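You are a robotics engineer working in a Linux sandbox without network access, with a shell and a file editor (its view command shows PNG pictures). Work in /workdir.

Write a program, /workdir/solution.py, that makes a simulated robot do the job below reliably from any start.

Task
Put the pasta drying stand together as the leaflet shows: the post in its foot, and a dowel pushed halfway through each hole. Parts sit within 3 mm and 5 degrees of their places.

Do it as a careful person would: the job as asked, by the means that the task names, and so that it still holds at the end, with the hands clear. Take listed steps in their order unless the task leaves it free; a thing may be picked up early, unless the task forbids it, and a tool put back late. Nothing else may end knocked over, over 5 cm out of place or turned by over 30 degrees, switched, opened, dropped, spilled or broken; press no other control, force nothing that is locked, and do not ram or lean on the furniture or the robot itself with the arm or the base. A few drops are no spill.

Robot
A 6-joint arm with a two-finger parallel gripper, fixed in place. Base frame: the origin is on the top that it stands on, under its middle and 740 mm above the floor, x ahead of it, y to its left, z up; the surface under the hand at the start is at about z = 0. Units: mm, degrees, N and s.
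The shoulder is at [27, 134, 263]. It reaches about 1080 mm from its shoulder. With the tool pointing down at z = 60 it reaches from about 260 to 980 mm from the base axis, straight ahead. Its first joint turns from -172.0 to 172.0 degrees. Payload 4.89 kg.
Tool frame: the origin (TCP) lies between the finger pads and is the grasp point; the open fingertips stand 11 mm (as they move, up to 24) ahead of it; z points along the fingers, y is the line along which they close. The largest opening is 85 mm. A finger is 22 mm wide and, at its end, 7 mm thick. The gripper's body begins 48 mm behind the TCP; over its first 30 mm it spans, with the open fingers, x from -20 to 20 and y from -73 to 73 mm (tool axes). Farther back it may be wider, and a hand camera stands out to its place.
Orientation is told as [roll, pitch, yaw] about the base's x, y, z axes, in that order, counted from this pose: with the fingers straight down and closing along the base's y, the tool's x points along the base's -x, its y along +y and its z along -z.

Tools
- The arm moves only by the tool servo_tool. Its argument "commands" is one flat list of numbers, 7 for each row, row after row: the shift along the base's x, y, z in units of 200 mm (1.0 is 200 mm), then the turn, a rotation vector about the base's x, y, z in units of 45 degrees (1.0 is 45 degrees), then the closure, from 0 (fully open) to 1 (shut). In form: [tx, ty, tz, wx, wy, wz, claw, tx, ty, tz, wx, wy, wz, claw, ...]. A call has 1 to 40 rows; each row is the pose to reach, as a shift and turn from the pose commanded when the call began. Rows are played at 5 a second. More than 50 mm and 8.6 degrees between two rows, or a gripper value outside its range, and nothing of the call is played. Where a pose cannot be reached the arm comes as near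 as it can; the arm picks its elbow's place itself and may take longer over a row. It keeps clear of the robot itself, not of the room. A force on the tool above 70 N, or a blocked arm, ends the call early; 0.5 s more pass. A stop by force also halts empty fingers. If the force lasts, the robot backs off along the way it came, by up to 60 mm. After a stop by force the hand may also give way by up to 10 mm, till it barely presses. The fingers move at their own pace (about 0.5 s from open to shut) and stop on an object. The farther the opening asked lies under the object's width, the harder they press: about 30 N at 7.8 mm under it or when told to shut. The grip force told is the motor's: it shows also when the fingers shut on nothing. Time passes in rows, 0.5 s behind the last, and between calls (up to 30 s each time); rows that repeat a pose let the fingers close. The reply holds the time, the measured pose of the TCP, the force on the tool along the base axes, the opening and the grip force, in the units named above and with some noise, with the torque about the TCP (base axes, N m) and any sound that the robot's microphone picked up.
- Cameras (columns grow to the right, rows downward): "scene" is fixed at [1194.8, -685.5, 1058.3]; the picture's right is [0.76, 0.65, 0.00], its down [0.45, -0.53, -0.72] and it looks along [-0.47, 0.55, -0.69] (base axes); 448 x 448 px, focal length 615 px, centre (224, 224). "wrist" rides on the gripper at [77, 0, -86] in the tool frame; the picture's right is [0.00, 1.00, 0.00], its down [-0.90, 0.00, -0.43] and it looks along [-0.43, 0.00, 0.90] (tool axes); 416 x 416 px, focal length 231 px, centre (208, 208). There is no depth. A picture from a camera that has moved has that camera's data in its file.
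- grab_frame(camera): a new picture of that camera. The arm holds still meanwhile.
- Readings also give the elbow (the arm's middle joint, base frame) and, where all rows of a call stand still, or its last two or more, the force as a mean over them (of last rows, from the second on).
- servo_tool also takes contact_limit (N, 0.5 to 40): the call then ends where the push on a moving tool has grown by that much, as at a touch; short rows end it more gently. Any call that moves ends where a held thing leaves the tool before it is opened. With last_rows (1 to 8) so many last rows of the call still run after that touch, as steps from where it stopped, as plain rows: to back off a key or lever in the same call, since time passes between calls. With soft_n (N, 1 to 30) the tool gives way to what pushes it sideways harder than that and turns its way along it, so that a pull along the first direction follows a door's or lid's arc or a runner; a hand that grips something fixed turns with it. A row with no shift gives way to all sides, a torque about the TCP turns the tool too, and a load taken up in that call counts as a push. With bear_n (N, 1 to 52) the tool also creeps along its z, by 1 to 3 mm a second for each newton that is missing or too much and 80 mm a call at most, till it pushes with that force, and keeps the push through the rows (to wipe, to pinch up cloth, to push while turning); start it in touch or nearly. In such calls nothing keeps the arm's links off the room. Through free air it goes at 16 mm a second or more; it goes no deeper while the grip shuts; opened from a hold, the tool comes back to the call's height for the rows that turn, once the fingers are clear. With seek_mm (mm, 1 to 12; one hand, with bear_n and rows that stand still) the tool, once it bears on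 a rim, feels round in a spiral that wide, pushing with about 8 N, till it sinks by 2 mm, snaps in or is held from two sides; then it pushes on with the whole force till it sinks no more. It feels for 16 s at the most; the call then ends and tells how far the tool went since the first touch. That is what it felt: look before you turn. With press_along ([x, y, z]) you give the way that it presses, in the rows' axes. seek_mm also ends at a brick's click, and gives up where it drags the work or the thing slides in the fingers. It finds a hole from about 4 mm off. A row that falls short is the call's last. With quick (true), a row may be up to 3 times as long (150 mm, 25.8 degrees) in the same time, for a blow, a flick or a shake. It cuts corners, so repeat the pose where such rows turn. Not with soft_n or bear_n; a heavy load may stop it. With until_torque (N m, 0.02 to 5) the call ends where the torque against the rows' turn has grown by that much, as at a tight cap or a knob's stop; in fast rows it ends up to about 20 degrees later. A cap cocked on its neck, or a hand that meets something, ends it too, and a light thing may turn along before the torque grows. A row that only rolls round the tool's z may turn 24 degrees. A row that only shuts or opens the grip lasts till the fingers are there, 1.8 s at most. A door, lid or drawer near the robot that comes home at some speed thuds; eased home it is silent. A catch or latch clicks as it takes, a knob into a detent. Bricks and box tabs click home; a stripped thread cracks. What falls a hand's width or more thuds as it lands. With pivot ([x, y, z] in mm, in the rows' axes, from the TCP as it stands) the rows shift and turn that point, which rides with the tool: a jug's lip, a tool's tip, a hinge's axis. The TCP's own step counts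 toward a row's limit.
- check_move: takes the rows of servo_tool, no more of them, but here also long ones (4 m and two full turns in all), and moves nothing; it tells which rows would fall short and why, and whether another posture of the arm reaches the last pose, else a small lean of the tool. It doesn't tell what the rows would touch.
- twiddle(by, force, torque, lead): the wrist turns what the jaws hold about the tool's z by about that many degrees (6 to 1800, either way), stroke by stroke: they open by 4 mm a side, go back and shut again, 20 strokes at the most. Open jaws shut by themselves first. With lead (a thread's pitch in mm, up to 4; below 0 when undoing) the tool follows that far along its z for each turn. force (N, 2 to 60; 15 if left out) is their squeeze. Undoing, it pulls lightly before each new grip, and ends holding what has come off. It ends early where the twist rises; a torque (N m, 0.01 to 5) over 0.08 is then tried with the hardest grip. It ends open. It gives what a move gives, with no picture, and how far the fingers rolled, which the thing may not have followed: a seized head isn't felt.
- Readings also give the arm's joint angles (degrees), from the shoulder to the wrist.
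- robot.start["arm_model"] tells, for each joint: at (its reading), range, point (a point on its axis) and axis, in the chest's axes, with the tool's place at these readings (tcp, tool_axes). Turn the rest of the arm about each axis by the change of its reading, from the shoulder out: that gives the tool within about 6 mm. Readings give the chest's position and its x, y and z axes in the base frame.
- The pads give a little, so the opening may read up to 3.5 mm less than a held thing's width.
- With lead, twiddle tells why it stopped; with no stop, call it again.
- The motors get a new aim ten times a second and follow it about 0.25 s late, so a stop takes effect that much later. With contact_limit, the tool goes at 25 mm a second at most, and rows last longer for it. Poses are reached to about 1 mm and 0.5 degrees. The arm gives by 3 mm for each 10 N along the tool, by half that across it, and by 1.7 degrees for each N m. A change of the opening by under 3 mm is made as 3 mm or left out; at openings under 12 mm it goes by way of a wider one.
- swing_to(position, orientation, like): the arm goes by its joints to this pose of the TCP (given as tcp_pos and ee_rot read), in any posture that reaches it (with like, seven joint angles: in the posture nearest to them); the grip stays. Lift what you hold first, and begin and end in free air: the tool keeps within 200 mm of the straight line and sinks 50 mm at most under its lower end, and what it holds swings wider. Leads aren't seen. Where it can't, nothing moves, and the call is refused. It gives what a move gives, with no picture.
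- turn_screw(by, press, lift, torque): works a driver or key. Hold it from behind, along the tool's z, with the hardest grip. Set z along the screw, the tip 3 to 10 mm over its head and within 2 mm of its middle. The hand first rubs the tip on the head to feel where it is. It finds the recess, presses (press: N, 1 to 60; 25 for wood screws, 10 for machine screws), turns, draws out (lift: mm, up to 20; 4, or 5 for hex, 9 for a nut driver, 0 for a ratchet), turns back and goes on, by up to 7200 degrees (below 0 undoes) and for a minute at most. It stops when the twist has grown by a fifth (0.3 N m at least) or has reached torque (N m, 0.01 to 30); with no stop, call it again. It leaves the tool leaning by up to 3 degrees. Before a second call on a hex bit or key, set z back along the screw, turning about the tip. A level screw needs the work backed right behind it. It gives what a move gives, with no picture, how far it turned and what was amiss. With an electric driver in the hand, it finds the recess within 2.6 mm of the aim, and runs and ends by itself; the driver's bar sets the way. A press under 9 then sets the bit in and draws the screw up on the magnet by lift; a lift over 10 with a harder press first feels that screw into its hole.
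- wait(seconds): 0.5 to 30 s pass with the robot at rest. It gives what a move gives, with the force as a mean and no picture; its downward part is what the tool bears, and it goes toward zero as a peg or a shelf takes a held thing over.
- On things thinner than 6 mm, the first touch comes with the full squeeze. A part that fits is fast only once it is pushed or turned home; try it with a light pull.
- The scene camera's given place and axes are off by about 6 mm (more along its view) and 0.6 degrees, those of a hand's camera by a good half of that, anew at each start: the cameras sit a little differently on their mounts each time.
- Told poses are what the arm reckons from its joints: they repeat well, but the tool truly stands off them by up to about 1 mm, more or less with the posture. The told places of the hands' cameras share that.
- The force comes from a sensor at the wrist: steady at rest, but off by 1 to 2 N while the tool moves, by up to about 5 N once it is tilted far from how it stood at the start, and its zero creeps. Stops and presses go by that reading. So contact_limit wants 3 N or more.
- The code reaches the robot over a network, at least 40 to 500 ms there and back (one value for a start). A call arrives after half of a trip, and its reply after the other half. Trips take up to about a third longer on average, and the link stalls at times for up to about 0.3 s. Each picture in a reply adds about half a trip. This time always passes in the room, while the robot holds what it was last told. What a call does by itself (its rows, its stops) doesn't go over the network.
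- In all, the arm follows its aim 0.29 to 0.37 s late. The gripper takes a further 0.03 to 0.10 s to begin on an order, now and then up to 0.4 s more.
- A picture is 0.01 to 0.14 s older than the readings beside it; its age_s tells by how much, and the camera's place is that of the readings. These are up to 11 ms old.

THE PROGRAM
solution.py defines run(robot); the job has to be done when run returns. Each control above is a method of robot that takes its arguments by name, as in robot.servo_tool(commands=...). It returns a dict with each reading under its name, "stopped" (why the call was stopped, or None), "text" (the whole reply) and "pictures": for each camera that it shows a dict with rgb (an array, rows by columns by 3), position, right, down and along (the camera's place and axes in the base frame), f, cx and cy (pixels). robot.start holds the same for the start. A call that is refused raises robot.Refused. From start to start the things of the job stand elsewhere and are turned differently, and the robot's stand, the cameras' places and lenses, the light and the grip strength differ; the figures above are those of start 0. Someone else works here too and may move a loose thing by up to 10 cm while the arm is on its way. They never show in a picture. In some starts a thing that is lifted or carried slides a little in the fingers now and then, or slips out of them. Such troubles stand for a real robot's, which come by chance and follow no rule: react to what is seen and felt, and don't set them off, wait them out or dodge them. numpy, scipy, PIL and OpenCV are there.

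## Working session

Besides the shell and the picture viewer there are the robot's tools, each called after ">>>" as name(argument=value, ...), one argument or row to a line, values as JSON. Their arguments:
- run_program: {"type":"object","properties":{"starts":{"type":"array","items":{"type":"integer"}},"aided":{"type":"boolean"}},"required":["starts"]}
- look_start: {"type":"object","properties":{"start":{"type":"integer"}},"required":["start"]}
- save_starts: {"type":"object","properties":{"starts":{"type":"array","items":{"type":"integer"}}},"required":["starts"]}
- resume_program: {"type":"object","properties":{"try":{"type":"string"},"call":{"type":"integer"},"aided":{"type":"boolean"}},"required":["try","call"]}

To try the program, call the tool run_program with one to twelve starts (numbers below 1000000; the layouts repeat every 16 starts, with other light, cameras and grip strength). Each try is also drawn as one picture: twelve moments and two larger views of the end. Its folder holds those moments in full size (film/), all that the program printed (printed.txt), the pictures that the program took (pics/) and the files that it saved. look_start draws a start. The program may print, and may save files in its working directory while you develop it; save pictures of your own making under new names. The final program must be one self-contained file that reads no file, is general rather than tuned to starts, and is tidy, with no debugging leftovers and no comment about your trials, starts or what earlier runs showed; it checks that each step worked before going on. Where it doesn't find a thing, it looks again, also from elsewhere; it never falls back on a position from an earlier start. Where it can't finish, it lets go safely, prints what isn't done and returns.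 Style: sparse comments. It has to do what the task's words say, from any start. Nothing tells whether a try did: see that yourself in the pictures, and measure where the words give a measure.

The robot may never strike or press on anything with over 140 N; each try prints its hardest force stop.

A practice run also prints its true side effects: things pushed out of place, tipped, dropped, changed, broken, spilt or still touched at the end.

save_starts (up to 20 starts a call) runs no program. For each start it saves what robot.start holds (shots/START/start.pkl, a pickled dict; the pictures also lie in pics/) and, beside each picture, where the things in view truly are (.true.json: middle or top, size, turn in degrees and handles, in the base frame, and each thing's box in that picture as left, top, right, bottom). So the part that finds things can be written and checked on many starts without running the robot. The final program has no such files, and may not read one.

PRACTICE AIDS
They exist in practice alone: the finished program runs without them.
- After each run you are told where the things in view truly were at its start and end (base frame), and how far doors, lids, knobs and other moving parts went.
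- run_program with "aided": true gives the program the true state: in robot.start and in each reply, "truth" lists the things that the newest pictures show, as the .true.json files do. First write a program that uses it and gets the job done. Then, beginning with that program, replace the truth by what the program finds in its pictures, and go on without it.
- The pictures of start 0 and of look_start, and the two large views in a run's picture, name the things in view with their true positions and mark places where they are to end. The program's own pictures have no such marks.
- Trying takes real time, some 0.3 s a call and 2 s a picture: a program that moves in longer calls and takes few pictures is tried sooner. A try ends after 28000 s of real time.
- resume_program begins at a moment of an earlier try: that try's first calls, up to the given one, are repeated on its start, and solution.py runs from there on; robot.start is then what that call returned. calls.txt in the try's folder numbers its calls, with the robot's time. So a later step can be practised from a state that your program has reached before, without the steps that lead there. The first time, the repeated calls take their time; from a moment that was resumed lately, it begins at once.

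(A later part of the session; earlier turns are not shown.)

```bash
cd /workdir && wc -l src/*.py && cat src/p0_head.py && cat src/p7_job.py
```

```text
   94 src/p0_head.py
   57 src/p1_kin.py
  146 src/p2_room.py
  148 src/p3_view.py
  145 src/p4_find.py
  247 src/p5_fit.py
  148 src/p6_arm.py
  772 src/p7_job.py
 1757 total
"""Assembles the pasta drying stand: the post into its foot, then a dowel halfway through each hole."""
import copy
import itertools

import cv2
import numpy as np
from scipy.ndimage import map_coordinates
from scipy.optimize import least_squares
from scipy.spatial import cKDTree
from scipy.spatial.transform import Rotation

# The parts, in mm. The post's frame: origin at its middle, z to the knob, x along the lowest hole.
FOOT_R, FOOT_TOP, SOCKET = 85.0, 28.0, 10.25
POST_R, POST_HALF, SHOULDER, KNOB, TENON = 17.0, 142.5, -119.5, 132.0, 10.0
SEAT_Z = FOOT_TOP - SHOULDER
HOLES = [(-19.6 + 24.0 * k, 30.0 * k) for k in range(6)]
DOWEL_R, DOWEL_HALF, REST_Z, REST_SPINE = 5.0, 130.0, 21.0, 6.5
LEAFLET_TOP = np.array([(-210.0, 156, 265), (210, 156, 265)])
TABLE_DEPTH = 680.0

# The robot's stand.
PLATE = np.array([(-145.0, -210, 66), (160, 130, 102)])
MAST = np.array([(-105.0, -155, 100), (-105, -155, 1200)])

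# The hand, in the tool frame.
DOWN = np.diag([-1.0, 1.0, -1.0])
FULL_OPENING, NARROW = 85.0, 24.0
X, Y, Z = np.eye(3)


class Trouble(Exception):
    """A step that did not work."""


def unit(v):
    return v / np.linalg.norm(v, axis=-1, keepdims=True)


def heading(degrees):
    a = np.radians(degrees)
    return np.stack([np.cos(a), np.sin(a), 0 * a], -1)


def azimuth(v):
    return np.degrees(np.arctan2(v[1], v[0]))


def wrap(angle, period=360.0):
    return (angle + period / 2) % period - period / 2


def turn(degrees):
    """The rotation matrix of a rotation vector in degrees."""
    return cv2.Rodrigues(np.radians(np.asarray(degrees, float)))[0]


def turn_between(a, b):
    return np.degrees(Rotation.from_matrix(b[:3, :3] @ a[:3, :3].T).as_rotvec())


def pose(position=(0, 0, 0), rotation=np.eye(3)):
    T = np.eye(4)
    T[:3, :3], T[:3, 3] = rotation, position
    return T


def shifted(T, shift):
    return pose(T[:3, 3] + shift, T[:3, :3])


def turned(T, degrees, about):
    R = turn(degrees)
    return pose(about + R @ (T[:3, 3] - about), R @ T[:3, :3])


def place(T, points):
    return np.asarray(points) @ T[:3, :3].T + T[:3, 3]


def inverse(T):
    return np.linalg.inv(T)


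def level_pose(position, yaw):
    return pose(position, turn(yaw * Z))


def line(start, end, step=35.0, angle=7.0):
    """Poses along the straight way from start (left out) to end."""
    shift, spin = end[:3, 3] - start[:3, 3], turn_between(start, end)
    n = max(1, int(np.ceil(max(np.linalg.norm(shift) / step, np.linalg.norm(spin) / angle))))
    return [pose(start[:3, 3] + shift * i / n, turn(spin * i / n) @ start[:3, :3]) for i in range(1, n + 1)]




def rod_frame(T, flip):
    """A frame with x along a rod, or against it, and z as nearly upward as can be."""
    x = T[:3, 2] * (-1 if flip else 1)
    y = unit(np.cross(Z if abs(x[2]) < 0.9 else X, x))
    return np.column_stack([x, y, np.cross(x, y)])


def dowel_in(hole, depth, pitch=0.0, roll=0.0, yaw=0.0):
    """A dowel on the x axis of a hole's frame, its tip this far past the post's axis and dipping by pitch."""
    line_frame = hole @ pose(rotation=turn(yaw * Z) @ turn(pitch * Y) @ turn(roll * X))
    return line_frame @ lying((depth - DOWEL_HALF) * X, 0)


def droop(offset):
    """How far a dowel that sits off the middle of its hole tips over, in degrees."""
    return 1.5 * np.sign(offset) * (abs(offset) > POST_R)


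def seated_dowel(k, offset):
    """The pose in the post's frame of a dowel that lies in hole k."""
    return dowel_in(shifted(hole_pose(k), -0.3 * Z), DOWEL_HALF + offset, droop(offset))


def dowel_hold(lean, tip, ahead=15.0):
    """A dowel's pose in the tool frame, with its tip this far from the fingers."""
    R = hand_turn(0, lean)
    return inverse(pose(-ahead * R[:, 2], R)) @ lying((tip - DOWEL_HALF) * X, 0)


def force_limit(height):
    """A level push at this height that neither slides nor tips the stand."""
    return min(1.5, 290 / height)


class Job:
    # Ways to hold a dowel: the tool's lean, the length ahead of the fingers, how near they can come to the post's axis.
    GRIPS = ((25, 178, 48), (20, 145, 55), (12, 105, 70))
    EASY_ROLLS, STEEP_ROLLS = (0, 8, -8, 16, -16), (24, -24, 32, -32, 40, -40)
    SHOULDER_SWEEP = 232.0
    CENTRED = 1.5
    # A dowel whose tip is this far past the post's axis stays in its hole by itself.
    SAFE_DEPTH = 25.0
    # The height of the post's pivot in the socket, and its play there in degrees.
    PIVOT_Z, PLAY = 15.0, 2.0

    def __init__(self, robot):
        self.arm = Arm(robot)
        self.room = self.arm.room
        self.foot = self.post = self.clutter = self.way_back = None
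        self.seated = False
        self.loose = []
        self.filled = {}

    def persist(self, name, step, *args, tries=5):
        for self.arm.failures in range(tries):
            try:
                step(*args)
                self.arm.failures = 0
                return True
            except Trouble as trouble:
                print("%s: %s" % (name, trouble))
                self.let_go()
        self.arm.failures = 0
        return False

    def note_obstacles(self, filled=None):
        upright = self.post is not None and self.post[2, 2] > 0.9
        self.room.rods = [(*rod_ends(self.post, POST_HALF - 15), POST_R)] if upright else []
        self.room.rods += [(*rod_ends(self.post @ seated_dowel(*entry), DOWEL_HALF), DOWEL_R)
                           for entry in (self.filled if filled is None else filled).items()]

    # Finding things

    def rise(self, middle):
        arm = self.arm
        up = max(0.0, 380 - arm.goal[2, 3]) * Z
        for inward in (0, 0.3, 0.6):
            T = shifted(arm.goal, up + inward * up[2] * unit((middle - arm.goal[:3, 3]) * (1, 1, 0)))
            if self.room.clearance(arm.kin.solve(T), arm.width)[0] > 12:
                break
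        arm.slide(T, step=40)

    def look_down(self, q1, radius, yaw):
        """A picture from high up, with the first joint as near to q1 as is free."""
        arm = self.arm
        for q1 in np.linspace(max(q1, -103), max(arm.joints[0], -103), 12):
            position = arm.kin.base * (1, 1, 0) + radius * heading(q1) + arm.kin.side_wrist * heading(q1 + 90) + 480 * Z
            T = pose(position, hand_turn(q1 + yaw, -10))
            if self.room.clearance(arm.kin.solve(T), arm.width)[0] > 50:
                arm.travel(T)
                break
        view = arm.look()
        view.set_mount(arm.mount, 14)
        return view

    def look_round(self, middle):
        arm = self.arm
        way = (middle - arm.kin.base)[:2]
        q1 = azimuth(way) - np.degrees(np.arcsin(min(1, arm.kin.side_wrist / np.linalg.norm(way))))
        arm.set_opening(FULL_OPENING)
        return [self.look_down(q1 + arm.room.random.uniform(-5, 5) * arm.failures, radius, yaw + arm.whim() / 3)
                for radius, yaw in ((520, 135), (720, 45), (720, -45), (520, -135))]

    def find_layout(self):
        """Finds the foot, the post, the leaflet and the wall. Returns the views that show them."""
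        arm, room = self.arm, self.room
        scene = arm.overview()
        middle = scene.point_at(scene.centre, 0)
        score, foot = spot_foot([scene], middle, 700)[0]
        middle = foot if score > 0.5 else middle
        self.rise(middle)
        views = [self.look_down(arm.joints[0], radius, yaw) for radius, yaw in ((470, 95), (560, 150))]
        if room.leaflet is None:
            room.leaflet = find_leaflet(views, arm.kin.base)
        views += self.look_round(middle)
        score, middle = spot_foot(views, middle, 600)[0]
        if score < 0.6:
            raise Trouble("the foot was not found")
        mount, self.foot, _ = fit_mount(views, arm.mount, middle)
        for view in views:
            view.set_mount(mount, 14)
        leaflet, self.post = find_leaflet(views, middle), find_post(views, middle, 800)
        if leaflet is None or self.post is None:
            raise Trouble("the leaflet or the post was not found")
        room.leaflet, room.wall, room.ceiling = leaflet, spot_wall(views, middle, leaflet), room.CLUTTER
        self.note_obstacles()
        return views

    def survey(self):
        """Finds the parts and what stands in the way, and learns how the hand's camera sits."""
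        for _ in range(3):
            views = self.find_layout()
            if not self.make_room():
                break
        self.calibrate()
        for view in views:
            view.set_mount(self.arm.mount, 4)
        middle = self.foot[:3, 3]
        self.loose, self.clutter = spot_dowels(views, middle, 800), spot_grey(views, middle, 520)

    def make_room(self):
        """Eases the leaflet back if its corner stands in the way of the arm's shoulder; False if it does not."""
        arm, room = self.arm, self.room
        radii = np.linalg.norm((place(room.leaflet, LEAFLET_TOP) - arm.kin.base)[:, :2], axis=1)
        if radii.min() > self.SHOULDER_SWEEP - 5:
            return False
        back, options = room.leaflet[:3, 1], []
        for along, lean, yaw, roll in itertools.product((150, 125, 100, 70), (15, 25), (0, 25, -25), np.arange(-45, 46, 9)):
            R = hand_turn(azimuth(back) + yaw, lean, roll)
            point = place(room.leaflet, (along * (-1, 1)[np.argmin(radii)], 65, 110))
            touch = pose(point - fingertip(0) * R[:, 2], R)
            way = [shifted(touch, 40 * Z - 40 * back), shifted(touch, -35 * back)]
            swing = abs(np.nan_to_num(arm.kin.solve(touch)[0, 0]) - arm.joints[0])
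            options.append((room.work_cost(way, 0) + (150 - along + abs(yaw)) / 5 + abs(roll) / 9 + swing, way + [touch]))
        way = cheapest(options, lambda way: arm.can_travel(way[0], 0))
        if way is None:
            raise Trouble("the leaflet is in the way of the arm")
        arm.set_opening(0)
        arm.travel(way[0])
        arm.slide(way[1])
        arm.slide(shifted(way[2], min(55, self.SHOULDER_SWEEP - radii.min() - 4) * back), step=5, contact_limit=15)
        arm.slide(way[0])
        arm.set_opening(FULL_OPENING)
        return True

    def calibrate(self):
        arm = self.arm
        middle, views = self.foot[:3, 3] * (1, 1, 0), []
        out = azimuth(middle - arm.kin.base)
        for yaw, lean, distance, spot in ((-110, -10, 330, (0, 0.25)), (-80, 0, 300, (0.5, -0.3)), (-50, 15, 230, (0, -0.4)),
                                          (-10, -30, 300, (-0.5, -0.3)), (30, -10, 200, (0, -0.4)), (60, -20, 300, (0.5, -0.4)),
                                          (100, 12, 300, (-0.5, -0.3)), (130, -25, 320, (0, 0.25))):
            try:
                views.append(arm.look_at(middle + FOOT_TOP * Z, distance + np.array([0, 60, 130]),
                                         out + yaw + np.array([-15, 0, 15]), (lean, -10), spot))
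            except Trouble:
                continue
        if len(views) < 5:
            raise Trouble("too few views of the foot")
        mount, foot, share = fit_mount(views, arm.mount, spot_foot(views, middle, 250)[0][1])
        if share < 0.85:
            raise Trouble("the views of the foot disagree")
        arm.mount, self.foot = mount, foot

    def fit_disc(self, views, middle, reaches):
        """Fits the foot's rim where the rest of the stand leaves it in sight."""
        foot = pose(middle, self.foot[:3, :3])
        if self.seated:
            post = pose(np.append(middle[:2], SEAT_Z), self.post[:3, :3])
            views = [view.without([place(post, shape) for shape in self.stand_shapes()], 1) for view in views]
        return fit_resting(DISC, views, foot, reaches)

    def locate_foot(self, view):
        """Follows the foot in a view; True if it has moved."""
        middle = self.foot[:3, 3]
        foot, share = self.fit_disc([view], middle, (5, 3, 2))
        if share < 0.7:
            guesses = [middle] + [at for _, at in spot_foot([view], middle, 280)]
            guesses += spot_upright([view], middle, 200) if self.seated else []
            fits = [self.fit_disc([view], self.fit_disc([view], at, (12, 8, 5))[0][:3, 3], (4, 2)) for at in guesses]
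            foot, share = max(fits + [(foot, share)], key=lambda pair: pair[1])
            if share < 0.55:
                raise Trouble("the foot was not found")
        moved = np.linalg.norm((foot - self.foot)[:2, 3])
        if not self.seated:
            foot = fit_resting(FOOT, [view], spot_socket([view], foot[:3, 3]) if moved > 5 else foot, (3, 2, 2), roll=4)[0]
        if moved > 2 or abs(wrap(turn_between(self.foot, foot)[2], 90)) > 2.5:
            self.foot = foot
        return moved > 5

    # Taking and letting go

    def take(self, grasp, lift, width):
        arm = self.arm
        arm.slide(drawn_back(grasp, 35))
        if not arm.slide(grasp, step=5, contact_limit=6):
            raise Trouble("the fingers met something")
        opening = arm.opening
        arm.set_opening(0)
        if abs(arm.width - width + 1) > 3:
            raise Trouble("the fingers closed on nothing, or on something else")
        self.way_back = ([grasp] + lift, opening)
        if not arm.slide(*lift, step=12):
            raise Trouble("it did not come up")

    def release(self, opening, distance=60):
        arm = self.arm
        arm.set_opening(opening)
        arm.load = self.way_back = None
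        ways = [drawn_back(arm.goal, distance), shifted(arm.goal, distance * Z), drawn_back(arm.goal, distance / 3)]
        free = [T for T in ways if self.room.work_cost([arm.goal, T], opening) < np.inf]
        arm.slide((free + ways[-1:])[0], step=15)

    def let_go(self):
        """Lays down what is held where it came from, and gets the fingers clear."""
        arm = self.arm
        if self.way_back is not None and arm.width > 5:
            way, opening = self.way_back
            try:
                arm.travel(way[-1])
            except Trouble:
                way = [shifted(arm.goal, -arm.goal[2, 3] * Z)]
            arm.slide(*way[::-1], step=5, contact_limit=4)
            self.release(opening)
        elif arm.opening < FULL_OPENING:
            self.release(max(arm.opening, arm.width + 14))

    def grip_in_place(self, options, opening):
        """Shuts the fingers at the end of the cheapest way, which begins with two poses. Returns that way."""
        arm = self.arm
        way = cheapest(options, lambda way: arm.can_travel(way[0], opening))
        if way is None:
            raise Trouble("no way to reach it")
        arm.set_opening(opening)
        arm.travel(way[0])
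        if not arm.slide(way[1], step=5, contact_limit=3):
            raise Trouble("the fingers met something")
        arm.set_opening(0)
        return way

    # The post

    def locate_post(self):
        for _ in range(3):
            if self.post is not None:
                self.note_obstacles()
< truncated lines 373-602 >
....post @ hole_pose(k)
        return level_pose(hole[:3, 3], azimuth(hole[:3, 0]) + side)

    def aim_pose(self, k, held, side, roll):
        """The tool pose from which the camera sees the hole just over the dowel's tip."""
        eye = place(inverse(held), self.arm.mount[:3, 3])
        drop = 15 - 43 * np.hypot(*eye[:2]) / (DOWEL_HALF - eye[2])
        return dowel_in(shifted(self.hole_frame(k, side), -drop * Z), -60, self.PLAY, roll) @ inverse(held)

    def plan_insertion(self, k, held, depth, start=None):
        """(side, roll) from which a dowel held like this can be brought to that depth, or None."""
        load, options = rod_spheres(held, DOWEL_HALF, DOWEL_R), []
        for side, roll in itertools.product((0, 180), (0, 12, -12, 24, -24)):
            end = dowel_in(self.hole_frame(k, side), depth, self.PLAY, roll) @ inverse(held)
            way = [self.aim_pose(k, held, side, roll), end, drawn_back(end, 60)]
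            options.append((self.room.work_cost(way, 10, load) + abs(roll) / 2 + self.arm.whim(), (side, roll)))
        return cheapest(options, lambda entry: self.arm.can_travel(self.aim_pose(k, held, *entry), 10, load, start))

    def pick_options(self, dowel, lean, tip, rolls):
        """(cost, (grasp, the dowel's pose in the tool frame, the way up)) for each free way to take a dowel."""
        arm, room = self.arm, self.room
        others = [np.linspace(*rod_ends(T, DOWEL_HALF), 40) for T in self.loose if np.linalg.norm((T - dowel)[:3, 3]) > 15]
        for flip, roll in itertools.product((False, True), rolls):
            R = rod_frame(dowel, flip)
            point = dowel[:3, 3] + (DOWEL_HALF - tip) * R[:, 0]
            floor = REST_SPINE if point[2] > 15 and abs(roll) < 30 else 1.5
            grasp = grip_pose(point, R @ hand_turn(0, lean, roll), 15, NARROW, floor)
            if grasp is None or finger_gap(grasp, NARROW, np.reshape(others, (-1, 3))) < DOWEL_R + 2:
                continue
            held = dowel_hold(lean, tip, (point - grasp[:3, 3]) @ grasp[:3, 2])
            above = arm.kin.solve(drawn_back(grasp, 55))[0]
            gap = room.clearance(above, NARROW)[0]
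            cost = room.work_cost([drawn_back(grasp, 55), grasp], NARROW) if gap > 6 else np.inf
            if cost < np.inf:
                cost += max(0, 25 - gap) + abs(roll) + room.effort(arm.joints, above) / 150 + arm.whim()
                out = R[:, 0] * np.sign(R[:, 0] @ (point - arm.kin.base)) * (1, 1, 0)
                for draw, height in itertools.product((0, 50, 100), (75, 45)):
                    lift = [shifted(grasp, draw * a * out + b * Z) for a, b in ((0, 22), (1, 24), (1, height))]
                    extra = room.work_cost(lift, 10, rod_spheres(held, DOWEL_HALF, DOWEL_R))
                    if extra < np.inf:
                        yield cost + extra + draw / 20 - height / 10, (grasp, held, lift)

    def hardest_first(self, dowels):
        """The dowels, led by those for which a full stand would leave the fewest grips."""
        self.note_obstacles(dict.fromkeys(range(len(HOLES)), 0))
        ease = [sum(any(self.pick_options(T, lean, tip, self.EASY_ROLLS)) for lean, tip, _ in self.GRIPS)
                + self.arm.whim() / 6 for T in dowels]
        self.note_obstacles()
        return [dowels[i] for i in np.argsort(ease, kind="stable")]

    def plan_dowel(self, k, dowels):
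        """(grasp, hold, way up, way into the hole, depth allowed) for the first dowel that can be brought to hole k."""
        ways = [(*grip, self.EASY_ROLLS) for grip in self.GRIPS] + [(*grip, self.STEEP_ROLLS) for grip in self.GRIPS[:0:-1]]
        for dowel, (lean, tip, nearest, rolls) in itertools.product(dowels, ways):
            pick = cheapest(self.pick_options(dowel, lean, tip, rolls),
                            lambda pick: self.arm.can_travel(drawn_back(pick[0], 55), NARROW))
            entry = pick and self.plan_insertion(k, pick[1], tip - nearest, pick[2][-1])
            if entry:
                return (*pick, entry, tip - nearest)
        return None

    def locate_dowel(self, k):
        """The plan for a loose dowel that has just been seen from close by."""
        arm, searched = self.arm, 0
        arm.set_opening(FULL_OPENING)
        while searched < 3:
            plan = self.plan_dowel(k, self.hardest_first(self.loose))
            if plan is None:
                views, searched = self.look_round(self.foot[:3, 3]), searched + 1
                self.loose = [T for z in (REST_Z, DOWEL_R) for T in spot_dowels(views, self.foot[:3, 3], 850, z)]
                continue
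            middle = (plan[0] @ plan[1])[:3, 3]
            view = arm.look_at(middle, (320, 390, 470))
            view.hide([place(self.post, shape) for shape in self.stand_shapes()] + [box_corners(*PLATE.T)], 4)
            seen = sorted(find_dowels(view, middle, 280), key=lambda T: np.linalg.norm(T[:3, 3] - middle))
            self.loose = [T for T in self.loose if np.linalg.norm(T[:3, 3] - middle) > 15
                          and all(rod_distance(T[:3, 3], *rod_ends(S, DOWEL_HALF)) > 25 for S in seen)]
            self.loose += seen
            plan = self.plan_dowel(k, seen)
            if plan is not None:
                return plan
            searched += 0.5
        raise Trouble("no loose dowel was found within reach")

    def push(self, hole, held, roll, depth, end):
        """Slides the held dowel through the hole in short steps, giving way where it binds. Returns the depth reached.
        The post leans with the dowel's drag, so the dowel dips as much and overshoots by the post's play."""
        arm, sense = self.arm, np.sign(end - depth)
        lean = sense * (hole[2, 3] - self.PIVOT_Z) * np.radians(self.PLAY)
        slants = [(self.PLAY, 0), (self.PLAY, 0), (0.8, 0), (3.2, 0), (self.PLAY, 1.8), (self.PLAY, -1.8)]

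        def feel(depth, pitch, yaw, step):
            """Moves there. Returns the force in the hole's axes, with x along the push."""
            free = arm.slide(dowel_in(hole, depth, sense * pitch, roll, yaw) @ inverse(held), step=step)
            return (arm.force() - zero) @ hole[:3, :3] * (sense, 1, 1) if free else -9 * X

        zero = arm.rest_force()
        feel(depth, *slants[0], 4)
        binds = False
        while sense * (end + lean - depth) > 0 and slants and arm.width > 5:
            step, left = 10 if depth < self.SAFE_DEPTH else 6 if binds else 16, abs(end + lean - depth)
            ahead = end + lean if left < step + 2 else depth + sense * step
            felt = feel(ahead, *slants[0], step / 2)
            binds = -felt[0] > force_limit(hole[2, 3])
            if depth > 0:
                hole = hole @ pose((0, 0.8, 0.8) * np.clip(felt - np.clip(felt, -0.4, 0.4), -1, 1))
            if not binds or depth >= self.SAFE_DEPTH:
                depth = ahead
            elif feel(depth, *slants[0], 5)[0] < 0.7:
                break
            if binds:
                slants.pop(0)
        if depth < self.SAFE_DEPTH or arm.width < 5:
            return depth
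        feel(depth - lean, 0, 0, 4)
        return depth - lean

    def look_at_held_dowel(self, view, held):
        """The dowel's pose. A slide along it can be told from a tilt only where its rear end shows too."""
        T = view.tool @ held
        frame = pose(place(view.tool, 15 * Z), T[:3, :3])
        both_ends = view.sample(view.log, view.pixels(place(T, -(DOWEL_HALF + 4) * Z)))[1]
        guesses = [turned(T, tilt * frame[:3, 1], frame[:3, 3]) @ pose(slip * Z)
                   for tilt in (0, -3, 3, -6, 6, -10) for slip in ((0, -4, 4, -8, 8) if both_ends else (0,))]
        spread = (0.1, 0.5, 2 if both_ends else 0.05, 0.3, 2, 0.01)
        dowel, share = fit_any(HELD_DOWEL, [view], guesses, frame, spread, (10, 5, 3, 2), 0.75)
        if share < 0.55:
            raise Trouble("the dowel has shifted in the fingers")
        return dowel

    def aim(self, k, held, side, roll):
        """Holds the dowel before hole k and measures both in one picture. Returns the hole's frame and the hold."""
        arm = self.arm
        arm.travel(self.aim_pose(k, held, side, roll))
        view = arm.look()
        dowel = self.look_at_held_dowel(view, held)
        view.hide([place(dowel, DOWEL_SHAPE)], 3)
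        pivot = pose(np.append(self.foot[:2, 3], self.PIVOT_Z), self.hole_frame(k, side)[:3, :3])
        post, _ = fit(SEATED_POST, [view], self.post, pivot, (0.05, 1, 1, 0.5, 0.02, 0.05), (7, 4, 2))
        hole = level_pose((post @ hole_pose(k))[:3, 3], azimuth(pivot[:3, 0]))
        return hole if shows_hole(view, hole) else None, inverse(view.tool) @ dowel

    def take_dowel(self, k):
        """Returns the dowel's pose in the tool frame, the way into hole k and the depth that it allows."""
        arm = self.arm
        grasp, held, lift, entry, reach = self.locate_dowel(k)
        dowel = grasp @ held
        arm.set_opening(NARROW)
        arm.travel(drawn_back(grasp, 55))
        frame = level_pose(dowel[:3, 3], azimuth(dowel[:3, 2]))
        seen, share = fit(DOWEL_SIDES, [arm.look()], dowel, frame, (0.1, 5, 0.3, 0.01, 0.1, 1), (8, 4, 2))
        shift = (seen - dowel)[:3, 3] * (1, 1, 0)
        if share < 0.5 or np.linalg.norm(shift) > 8:
            raise Trouble("the dowel is not where it was")
        self.take(shifted(grasp, shift), [shifted(T, shift) for T in lift], 2 * DOWEL_R)
        arm.load = rod_spheres(held, DOWEL_HALF, DOWEL_R)
        return dowel, held, entry, reach

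    def insert_dowel(self, k):
        arm = self.arm
        dowel, held, (side, roll), reach = self.take_dowel(k)
        end = reach - 5 if reach < DOWEL_HALF else DOWEL_HALF
        for dy, dz in ((0, 0), (0, 0), (0, -2.5), (0, 2.5), (2, 0), (-2, 0)):
            hole, held = self.aim(k, held, side, roll)
            if hole is not None:
                hole = hole @ pose((0, dy, dz))
                arm.slide(dowel_in(hole, -24, self.PLAY, roll) @ inverse(held), step=12)
                depth = self.push(hole, held, roll, -24, end)
                if depth >= self.SAFE_DEPTH:
                    break
                if arm.width < 5:
                    raise Trouble("the dowel slipped out of the fingers")
                arm.slide(*[dowel_in(hole, d, -1.5, roll) @ inverse(held) for d in (depth - 10, -35, -60)], step=6)
            self.check_stand(k)
            side, roll = self.plan_insertion(k, held, reach) or (side, roll)
        else:
            raise Trouble("the dowel did not go into the hole")
        self.loose = [T for T in self.loose if np.linalg.norm((T - dowel)[:3, 3]) > 15]
        self.leave_dowel(k, side, depth)

    def leave_dowel(self, k, side, depth):
        self.release(NARROW)
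        self.filled[k] = (depth - DOWEL_HALF) * (1 if side == 0 else -1)
        self.note_obstacles()

    def measure_dowel(self, k, views, span=20):
        """Learns how far off the middle the dowel in hole k sits; False if its ends were not seen."""
        hole = self.post @ hole_pose(k)
        dowel = self.post @ seated_dowel(k, self.filled[k])
        dowel, share = fit(DOWEL_SIDES, views, dowel, hole, (0.01, 0.1, 0.1, 0.01, 0.05, 0.5), (2.5, 2))
        shift, ends = find_ends(views, dowel, span)
        if share < 0.4 or ends < 0.5:
            return False
        self.filled[k] += shift
        self.note_obstacles()
        return True

    def shift_dowel(self, k):
        """Takes the dowel in hole k by one end and slides it to the middle."""
        options, nearest = [], 95 if k < max(self.filled) else 55
        for side, lean, tip, roll in itertools.product((0, 180), (20, 5), (240, 215, 190), (0, 12, -12, 24, -24)):
            hole, off = self.hole_frame(k, side), self.filled[k] * (1 if side == 0 else -1)
            held, depth = dowel_hold(lean, tip), DOWEL_HALF + off
            grasp = dowel_in(hole, depth, droop(off), roll) @ inverse(held)
            end = dowel_in(hole, DOWEL_HALF, 0, roll) @ inverse(held)
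            if tip - max(depth, DOWEL_HALF) > nearest:
                cost = self.room.work_cost([drawn_back(grasp, 50), grasp, end, drawn_back(end, 50)], NARROW)
                cost += abs(roll) / 2 + (240 - tip) / 10 + 3 * (off > 0) + self.arm.whim()
                options.append((cost, (drawn_back(grasp, 50), grasp, (hole, held, roll, depth), side)))
        *_, slide, side = self.grip_in_place(options, NARROW)
        if self.arm.width < 5:
            raise Trouble("the fingers closed on nothing")
        self.leave_dowel(k, side, self.push(*slide, DOWEL_HALF))

    def check_dowel(self, k):
        if self.measure_dowel(k, self.check_stand(k)):
            return
        views = self.check_stand(k, k)
        if not self.measure_dowel(k, views, 110):
            sides = [DOWEL.edges(view, self.post @ seated_dowel(k, self.filled[k]), 2)[3] for view in views]
            if np.concatenate(sides).mean() < 0.35:
                del self.filled[k]
            raise Trouble("the dowel was not seen in its hole")

    def centre_dowel(self, k):
        """Returns how often the dowel had to be shifted."""
        for shifts in range(5):
            self.check_dowel(k)
            if abs(self.filled[k]) < self.CENTRED:
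                return shifts
            self.shift_dowel(k)
        raise Trouble("the dowel does not stay centred")

    def fill_hole(self, k):
        if k not in self.filled:
            self.insert_dowel(k)
        self.centre_dowel(k)

    def finish(self):
        """Corrects the post and the dowels until a look at all of them finds nothing amiss."""
        for _ in range(5):
            views = self.check_stand(1, 1)
            if self.tilt() > 0.7:
                self.straighten_post()
                continue
            doubtful = [k for k in self.filled if not self.measure_dowel(k, views) or abs(self.filled[k]) > self.CENTRED]
            if sum(self.centre_dowel(k) for k in doubtful) == 0:
                return
        raise Trouble("the stand does not stay true")

    def do(self):
        """Returns what is not done."""
        if not self.persist("looking round", self.survey, tries=3):
            return ["everything"]
        if not self.persist("post", self.seat_post, tries=7):
            return ["the post", "all dowels"]
        empty = range(len(HOLES))
        for _ in range(2):
            for k in empty:
                self.persist("dowel %d" % (k + 1), self.fill_hole, k)
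            true = self.persist("last check", self.finish, tries=3)
            empty = [k for k in range(len(HOLES)) if k not in self.filled]
            if not empty:
                break
        return ["dowel %d" % (k + 1) for k in empty] + ([] if true else ["the last check"])


def run(robot):
    job = Job(robot)
    try:
        undone = job.do()
    except robot.Refused as refusal:
        undone = ["the rest of the job (%s)" % refusal]
    job.let_go()
    print("Not done: " + ", ".join(undone) if undone else "The stand is assembled.")
```

```bash
cd /workdir && sed -n 268,515p src/p7_job.py
```

```text
                self.note_obstacles()
                middle = self.post[:3, 3]
                self.arm.set_opening(FULL_OPENING)
                if self.post[2, 2] > 0.9:
                    view = self.arm.look_at(middle + 20 * Z, (290, 350, 430), leans=(25, 15, 35, 0))
                else:
                    view = self.arm.look_at(middle, (270, 330, 420), leans=(-10, -25, 5))
                self.post = find_post([view], middle, 300)
                if self.post is not None:
                    self.note_obstacles()
                    return view
            self.post = find_post(self.look_round(self.foot[:3, 3]), self.foot[:3, 3], 800)
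        raise Trouble("the post was not found")

    def seat_for(self, held):
        """The cheapest tool pose that has the held post in the socket, and its cost."""
        options = []
        for yaw in (0, 90, 180, 270):
            T = level_pose(np.append(self.foot[:2, 3], SEAT_Z), azimuth(self.foot[:3, 0]) + yaw) @ inverse(held)
            way = [shifted(T, 75 * Z), T, drawn_back(T, 60)]
            effort = self.room.effort(self.arm.joints, np.nan_to_num(self.arm.kin.solve(T)[0]))
            options.append((self.room.work_cost(way, 50) + effort / 200, T))
        return min(options, key=lambda pair: pair[0])

    def post_grasps(self, things):
        """(cost, grasp) for each way to get the fingers round the post, cheapest first. Best is a lean to the knob."""
        post, options = self.post, []
        standing = post[2, 2] > 0.9
        things = things[rod_distance(things, *(rod_ends(post, POST_HALF) * (1, 1, 0) + [0 * Z, Z])) > POST_R + 2]
        things = things[np.linalg.norm((things - post[:3, 3])[:, :2], axis=1) < 220]
        things = np.vstack([things + z * Z for z in (8, 18, 28)])
        for along, slant, yaw, roll in itertools.product((40, 20, 0, 60, -25, 85, -55, -90), (45, 35, 25, 12, -5, -22, -40),
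                                                         (0, 180), np.arange(0, 360, 20) if standing else np.arange(-21, 22, 7)):
            lean = slant if yaw else -slant
            grasp = grip_pose(place(post, along * Z), rod_frame(post, False) @ hand_turn(yaw, lean, roll), 8, 46)
            if grasp is not None and lean < 30:
                cost = abs(along - 20) / 8 + max(0, abs(along) - 50) / 3 + (45 - abs(slant)) / 2 + yaw / 30
                cost += 6 * max(0, 6 - finger_gap(grasp, 46, things)) + (0 if standing else abs(roll) / 2)
                options.append((cost + self.arm.whim(), grasp))
        return sorted(options, key=lambda pair: pair[0])

    def handy_place(self, things, held):
        """A tool pose that lays the held post on free table, where it is easily taken again, or None."""
        room, options = self.room, []
        steps, near = np.arange(-360, 361, 30), cKDTree(things[:, :2])
        for x, y, yaw in itertools.product(steps, steps, range(0, 360, 20)):
            post = pose(self.foot[:3, 3] + (x, y, POST_R), turn(yaw * Z) @ self.post[:3, :3])
            axis = np.linspace(*rod_ends(post, POST_HALF), 15)
            gap = near.query(axis[:, :2], distance_upper_bound=70)[0].min()
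            if (gap > 38 and place(inverse(room.wall), axis)[:, 1].min() > 100 - TABLE_DEPTH
                    and room.fixed_distances(np.vstack([axis, axis + 30 * Z])).min() > 38):
                again = [grip_pose(place(post, 30 * Z), rod_frame(post, False) @ hand_turn(0, lean), 8, 46)
                         for lean in (-35, -12)]
                costs = [room.work_cost([drawn_back(T, 80), T, lifted(T)], 46) for T in [post @ inverse(held)] + again]
                cost = costs[0] + min(costs[1], costs[2] + 8) + max(0, 60 - gap) + np.hypot(x, y) / 50 + abs(wrap(yaw)) / 30
                options.append((cost + self.arm.whim(), post @ inverse(held)))
        return cheapest(options, lambda T: self.arm.can_travel(lifted(T), 34, rod_spheres(held, POST_HALF, POST_R)))

    def plan_post(self, view):
        """A grasp of the post, and None if it suits the foot, or else a tool pose that lays the post down elsewhere."""
        things = [self.clutter, spot_grey([view], self.post[:3, 3], 220), self.foot[:3, 3] + FOOT_R * heading(np.arange(360.0))]
        things = np.vstack(things + [np.linspace(*rod_ends(T, DOWEL_HALF), 60) for T in self.loose]) * (1, 1, 0)
        self.room.rods, direct, free = [], (60, None), []
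        for cost, grasp in self.post_grasps(things):
            if cost < direct[0]:
                cost += self.room.work_cost([drawn_back(grasp, 80), grasp, lifted(grasp)], 46)
                free.append((cost, grasp))
            if cost < direct[0]:
                direct = min(direct, (cost + self.seat_for(inverse(grasp) @ self.post)[0], grasp), key=lambda pair: pair[0])
        grasp, aside = direct[1], None
        if grasp is None and self.post[2, 2] < 0.9:
            grasp = cheapest(free, lambda grasp: self.arm.can_travel(drawn_back(grasp, 80), 46))
            aside = None if grasp is None else self.handy_place(things, inverse(grasp) @ self.post)
        self.note_obstacles()
        if direct[1] is None and aside is None:
            raise Trouble("no way to take the post")
        return grasp, aside

    def take_post(self):
        """Returns the post's pose in the tool frame."""
        arm = self.arm
        for _ in range(3):
            view = self.locate_post()
            grasp, aside = self.plan_post(view)
            held = inverse(grasp) @ self.post
            arm.set_opening(46 if self.post[2, 2] < 0.9 else 60)
            arm.travel(drawn_back(grasp, 80))
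            near = arm.look()
            post, share = fit_resting(POST, [near], self.post, (6, 3, 2), roll=3)
            if share < 0.45 or np.linalg.norm((post - self.post)[:3, 3]) > 8:
                raise Trouble("the post is not where it was")
            self.post = fit(POST, [view, near], post, post, (1, 1, 1, 0.3, 0.3, 3), (3, 2))[0]
            grasp = self.post @ inverse(held)
            self.room.rods = []
            self.take(grasp, [lifted(grasp)], 2 * POST_R)
            arm.load = rod_spheres(held, POST_HALF, POST_R)
            if aside is None:
                return held
            arm.travel(lifted(aside))
            self.post, self.way_back = aside @ held, ([aside, lifted(aside)], 46)
            self.let_go()
        raise Trouble("the post lies awkwardly")

    def look_at_held_post(self, view, held):
        """The hold as the picture shows it. Unless the post has slid, only its roll is taken from there."""
        T = view.tool @ held
        frame, spread = pose(view.tool[:3, 3], T[:3, :3]), (2, 2, 4, 2, 2, 4)
        slid = [turned(T, tilt * view.tool[:3, 1], frame[:3, 3]) @ pose(slip * Z)
                for tilt in (0, 4, -4) for slip in (0, -6, 6, -12, 12)]
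        (seen, share), other = (fit_any(POST, [view], guesses, frame, spread, (14, 7, 4, 2)) for guesses in (slid[:1], slid))
        if other[1] > share + 0.1:
            seen, share = other
        if share < 0.3:
            raise Trouble("the post has shifted in the fingers")
        view.hide([place(seen, shape) for shape in POST.solids], 3)
        if np.linalg.norm(rod_ends(seen, POST_HALF) - rod_ends(T, POST_HALF), axis=1).max() < 5.5:
            seen = T @ level_pose((0, 0, 0), turn_between(T, seen) @ T[:3, 2])
        return inverse(view.tool) @ seen

    def wriggle(self, seat):
        """Twists the post to and fro on the socket, ever wider, until it sinks."""
        arm = self.arm

        def twist(*angles):
            arm.bear([turned(arm.goal, angle * Z, self.foot[:3, 3]) for angle in angles], 7)
            return arm.tool[2, 3]

        top = twist(0, 0, 0)
        for swing in (2, -4, 6, -8, 10, -12, 6):
            if twist(*np.linspace(0, swing, abs(swing) + 1), swing) < max(top - 3, seat[2, 3] + 3):
                twist(*np.sign(swing) * np.array([0, -0.5, -1, -1, -1.5, -2, -2, -1.5, -1, -1, -1, -1]))
                return

    def lower_post(self, seat):
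        """Lowers the tenon into the socket, feeling for it if need be; True if the post's shoulder rests on the foot."""
        arm = self.arm
        arm.slide(shifted(seat, 45 * Z))
        if arm.slide(shifted(seat, -15 * Z), step=2.5, contact_limit=4):
            return False
        touch = arm.tool[2, 3]
        for feel in ("twist", "seek", "twist", None):
            if abs(arm.tool[2, 3] - seat[2, 3]) < 5 or arm.tool[2, 3] < touch - 18:
                return True
            if feel == "twist":
                self.wriggle(seat)
            elif feel == "seek":
                arm.bear([arm.goal] * 5, 9, seek_mm=6)
        return False

    def seat_post(self):
        arm = self.arm
        held = self.take_post()
        for miss in range(6):
            if miss % 2 == 0:
                view = arm.look_at(self.foot[:3, 3] + FOOT_TOP * Z, (300, 360, 440), leans=(-25, -10, 5))
                held = self.look_at_held_post(view, held)
                self.locate_foot(view)
            cost, seat = self.seat_for(held)
            if cost == np.inf:
                raise Trouble("no way to bring the post to the foot")
            target = seat @ held
            arm.travel(shifted(seat, 60 * Z))
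            held = self.look_at_held_post(arm.look(), held)
            if self.lower_post(target @ inverse(held)):
                break
            arm.slide(shifted(seat, 60 * Z))
        else:
            raise Trouble("the tenon did not go into the socket")
        self.post = level_pose(target[:3, 3], azimuth((arm.tool @ held)[:3, 0]))
        self.seated = True
        self.release(52)
        self.note_obstacles()
        try:
            self.check_stand(0, 3)
        except Trouble:
            self.seated = False
            raise

    def check_stand(self, *holes):
        """Looks down on the stand, once across each of these holes, and measures the foot and the post. Returns the views."""
        arm, views = self.arm, []
        arm.set_opening(FULL_OPENING if arm.load is None else 0)
        for k in holes:
            hole = self.post @ hole_pose(k)
            yaws = azimuth(hole[:3, 0]) + np.add.outer([90, 270], [0, -15, 15, -30, 30]).ravel()
            if views:
                yaws = yaws[np.abs(wrap(yaws - azimuth(-arm.tool[:3, 0]))) > 80]
            middle = np.append(place(hole, 0.6 * self.filled.get(k, 0) * X)[:2], 180)
            if self.filled:
                views.append(arm.look_at(middle, (360, 420, 490), yaws, (5, -10, 20), (0, -0.27)))
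            else:
                views.append(arm.look_at(middle, (300, 360, 430), yaws, (25, 12, 0), (0, 0.1)))
            moved = self.locate_foot(views[-1])
            self.post = level_pose(np.append(self.foot[:2, 3], SEAT_Z), azimuth(self.post[:3, 0]))
            if moved:
                self.post = spot_holes(views[-1:], self.post, self.filled)[1]
            self.note_obstacles()
        self.foot = self.fit_disc(views, self.foot[:3, 3], (3, 2))[0]
        post = level_pose(np.append(self.foot[:2, 3], SEAT_Z), azimuth(self.post[:3, 0]))
        pivot = level_pose(np.append(self.foot[:2, 3], self.PIVOT_Z), 0)
        post, share = fit(SEATED_POST, views, post, pivot, (0.3, 0.3, 0.3, 0.5, 0.5, 1 if self.filled else 3), (7, 4, 2))
        if self.filled:
            stand = Model(off_a_dowel, self.stand_shapes())
            post, share = fit(stand, views, post, pivot, (0.3, 0.3, 0.1, 0.05, 0.05, 1), (5, 3, 2))
        if share < 0.35:
            raise Trouble("the post is not seated in the foot")
        self.post = post
        self.note_obstacles()
        return views

    def stand_shapes(self):
        return SEATED_POST.solids + [place(seated_dowel(*entry), DOWEL_SHAPE) for entry in self.filled.items()]

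    def tilt(self):
        return np.degrees(np.arccos(min(1.0, self.post[2, 2])))

    def straighten_post(self):
        """Sets a post that has stuck at a slant upright, by shutting the fingers on its knob over the foot's middle."""
        arm, options = self.arm, []
        for flip, lean in itertools.product((90, -90), (0, 15, -15, 30, -30)):
            R = hand_turn(azimuth(self.post[:3, 2]) + flip, lean)
            grasp = pose(np.append(self.foot[:2, 3], SEAT_Z + KNOB) - 16 * R[:, 2], R)
            way = [drawn_back(grasp, 45), grasp]
            options.append((self.room.work_cost(way, 60) + abs(lean) / 2 + arm.whim(), way))
        self.grip_in_place(options, 60)
        self.release(60)

    # The dowels

    def hole_frame(self, k, side):
        hole = self.post @ hole_pose(k)
        return level_pose(hole[:3, 3], azimuth(hole[:3, 0]) + side)

    def aim_pose(self, k, held, side, roll):
        """The tool pose from which the camera sees the hole just over the dowel's tip."""
        eye = place(inverse(held), self.arm.mount[:3, 3])
        drop = 15 - 43 * np.hypot(*eye[:2]) / (DOWEL_HALF - eye[2])
        return dowel_in(shifted(self.hole_frame(k, side), -drop * Z), -60, self.PLAY, roll) @ inverse(held)

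    def plan_insertion(self, k, held, depth, start=None):
        """(side, roll) from which a dowel held like this can be brought to that depth, or None."""
        load, options = rod_spheres(held, DOWEL_HALF, DOWEL_R), []
        for side, roll in itertools.product((0, 180), (0, 12, -12, 24, -24)):
            end = dowel_in(self.hole_frame(k, side), depth, self.PLAY, roll) @ inverse(held)
            way = [self.aim_pose(k, held, side, roll), end, drawn_back(end, 60)]
            options.append((self.room.work_cost(way, 10, load) + abs(roll) / 2 + self.arm.whim(), (side, roll)))
        return cheapest(options, lambda entry: self.arm.can_travel(self.aim_pose(k, held, *entry), 10, load, start))
```

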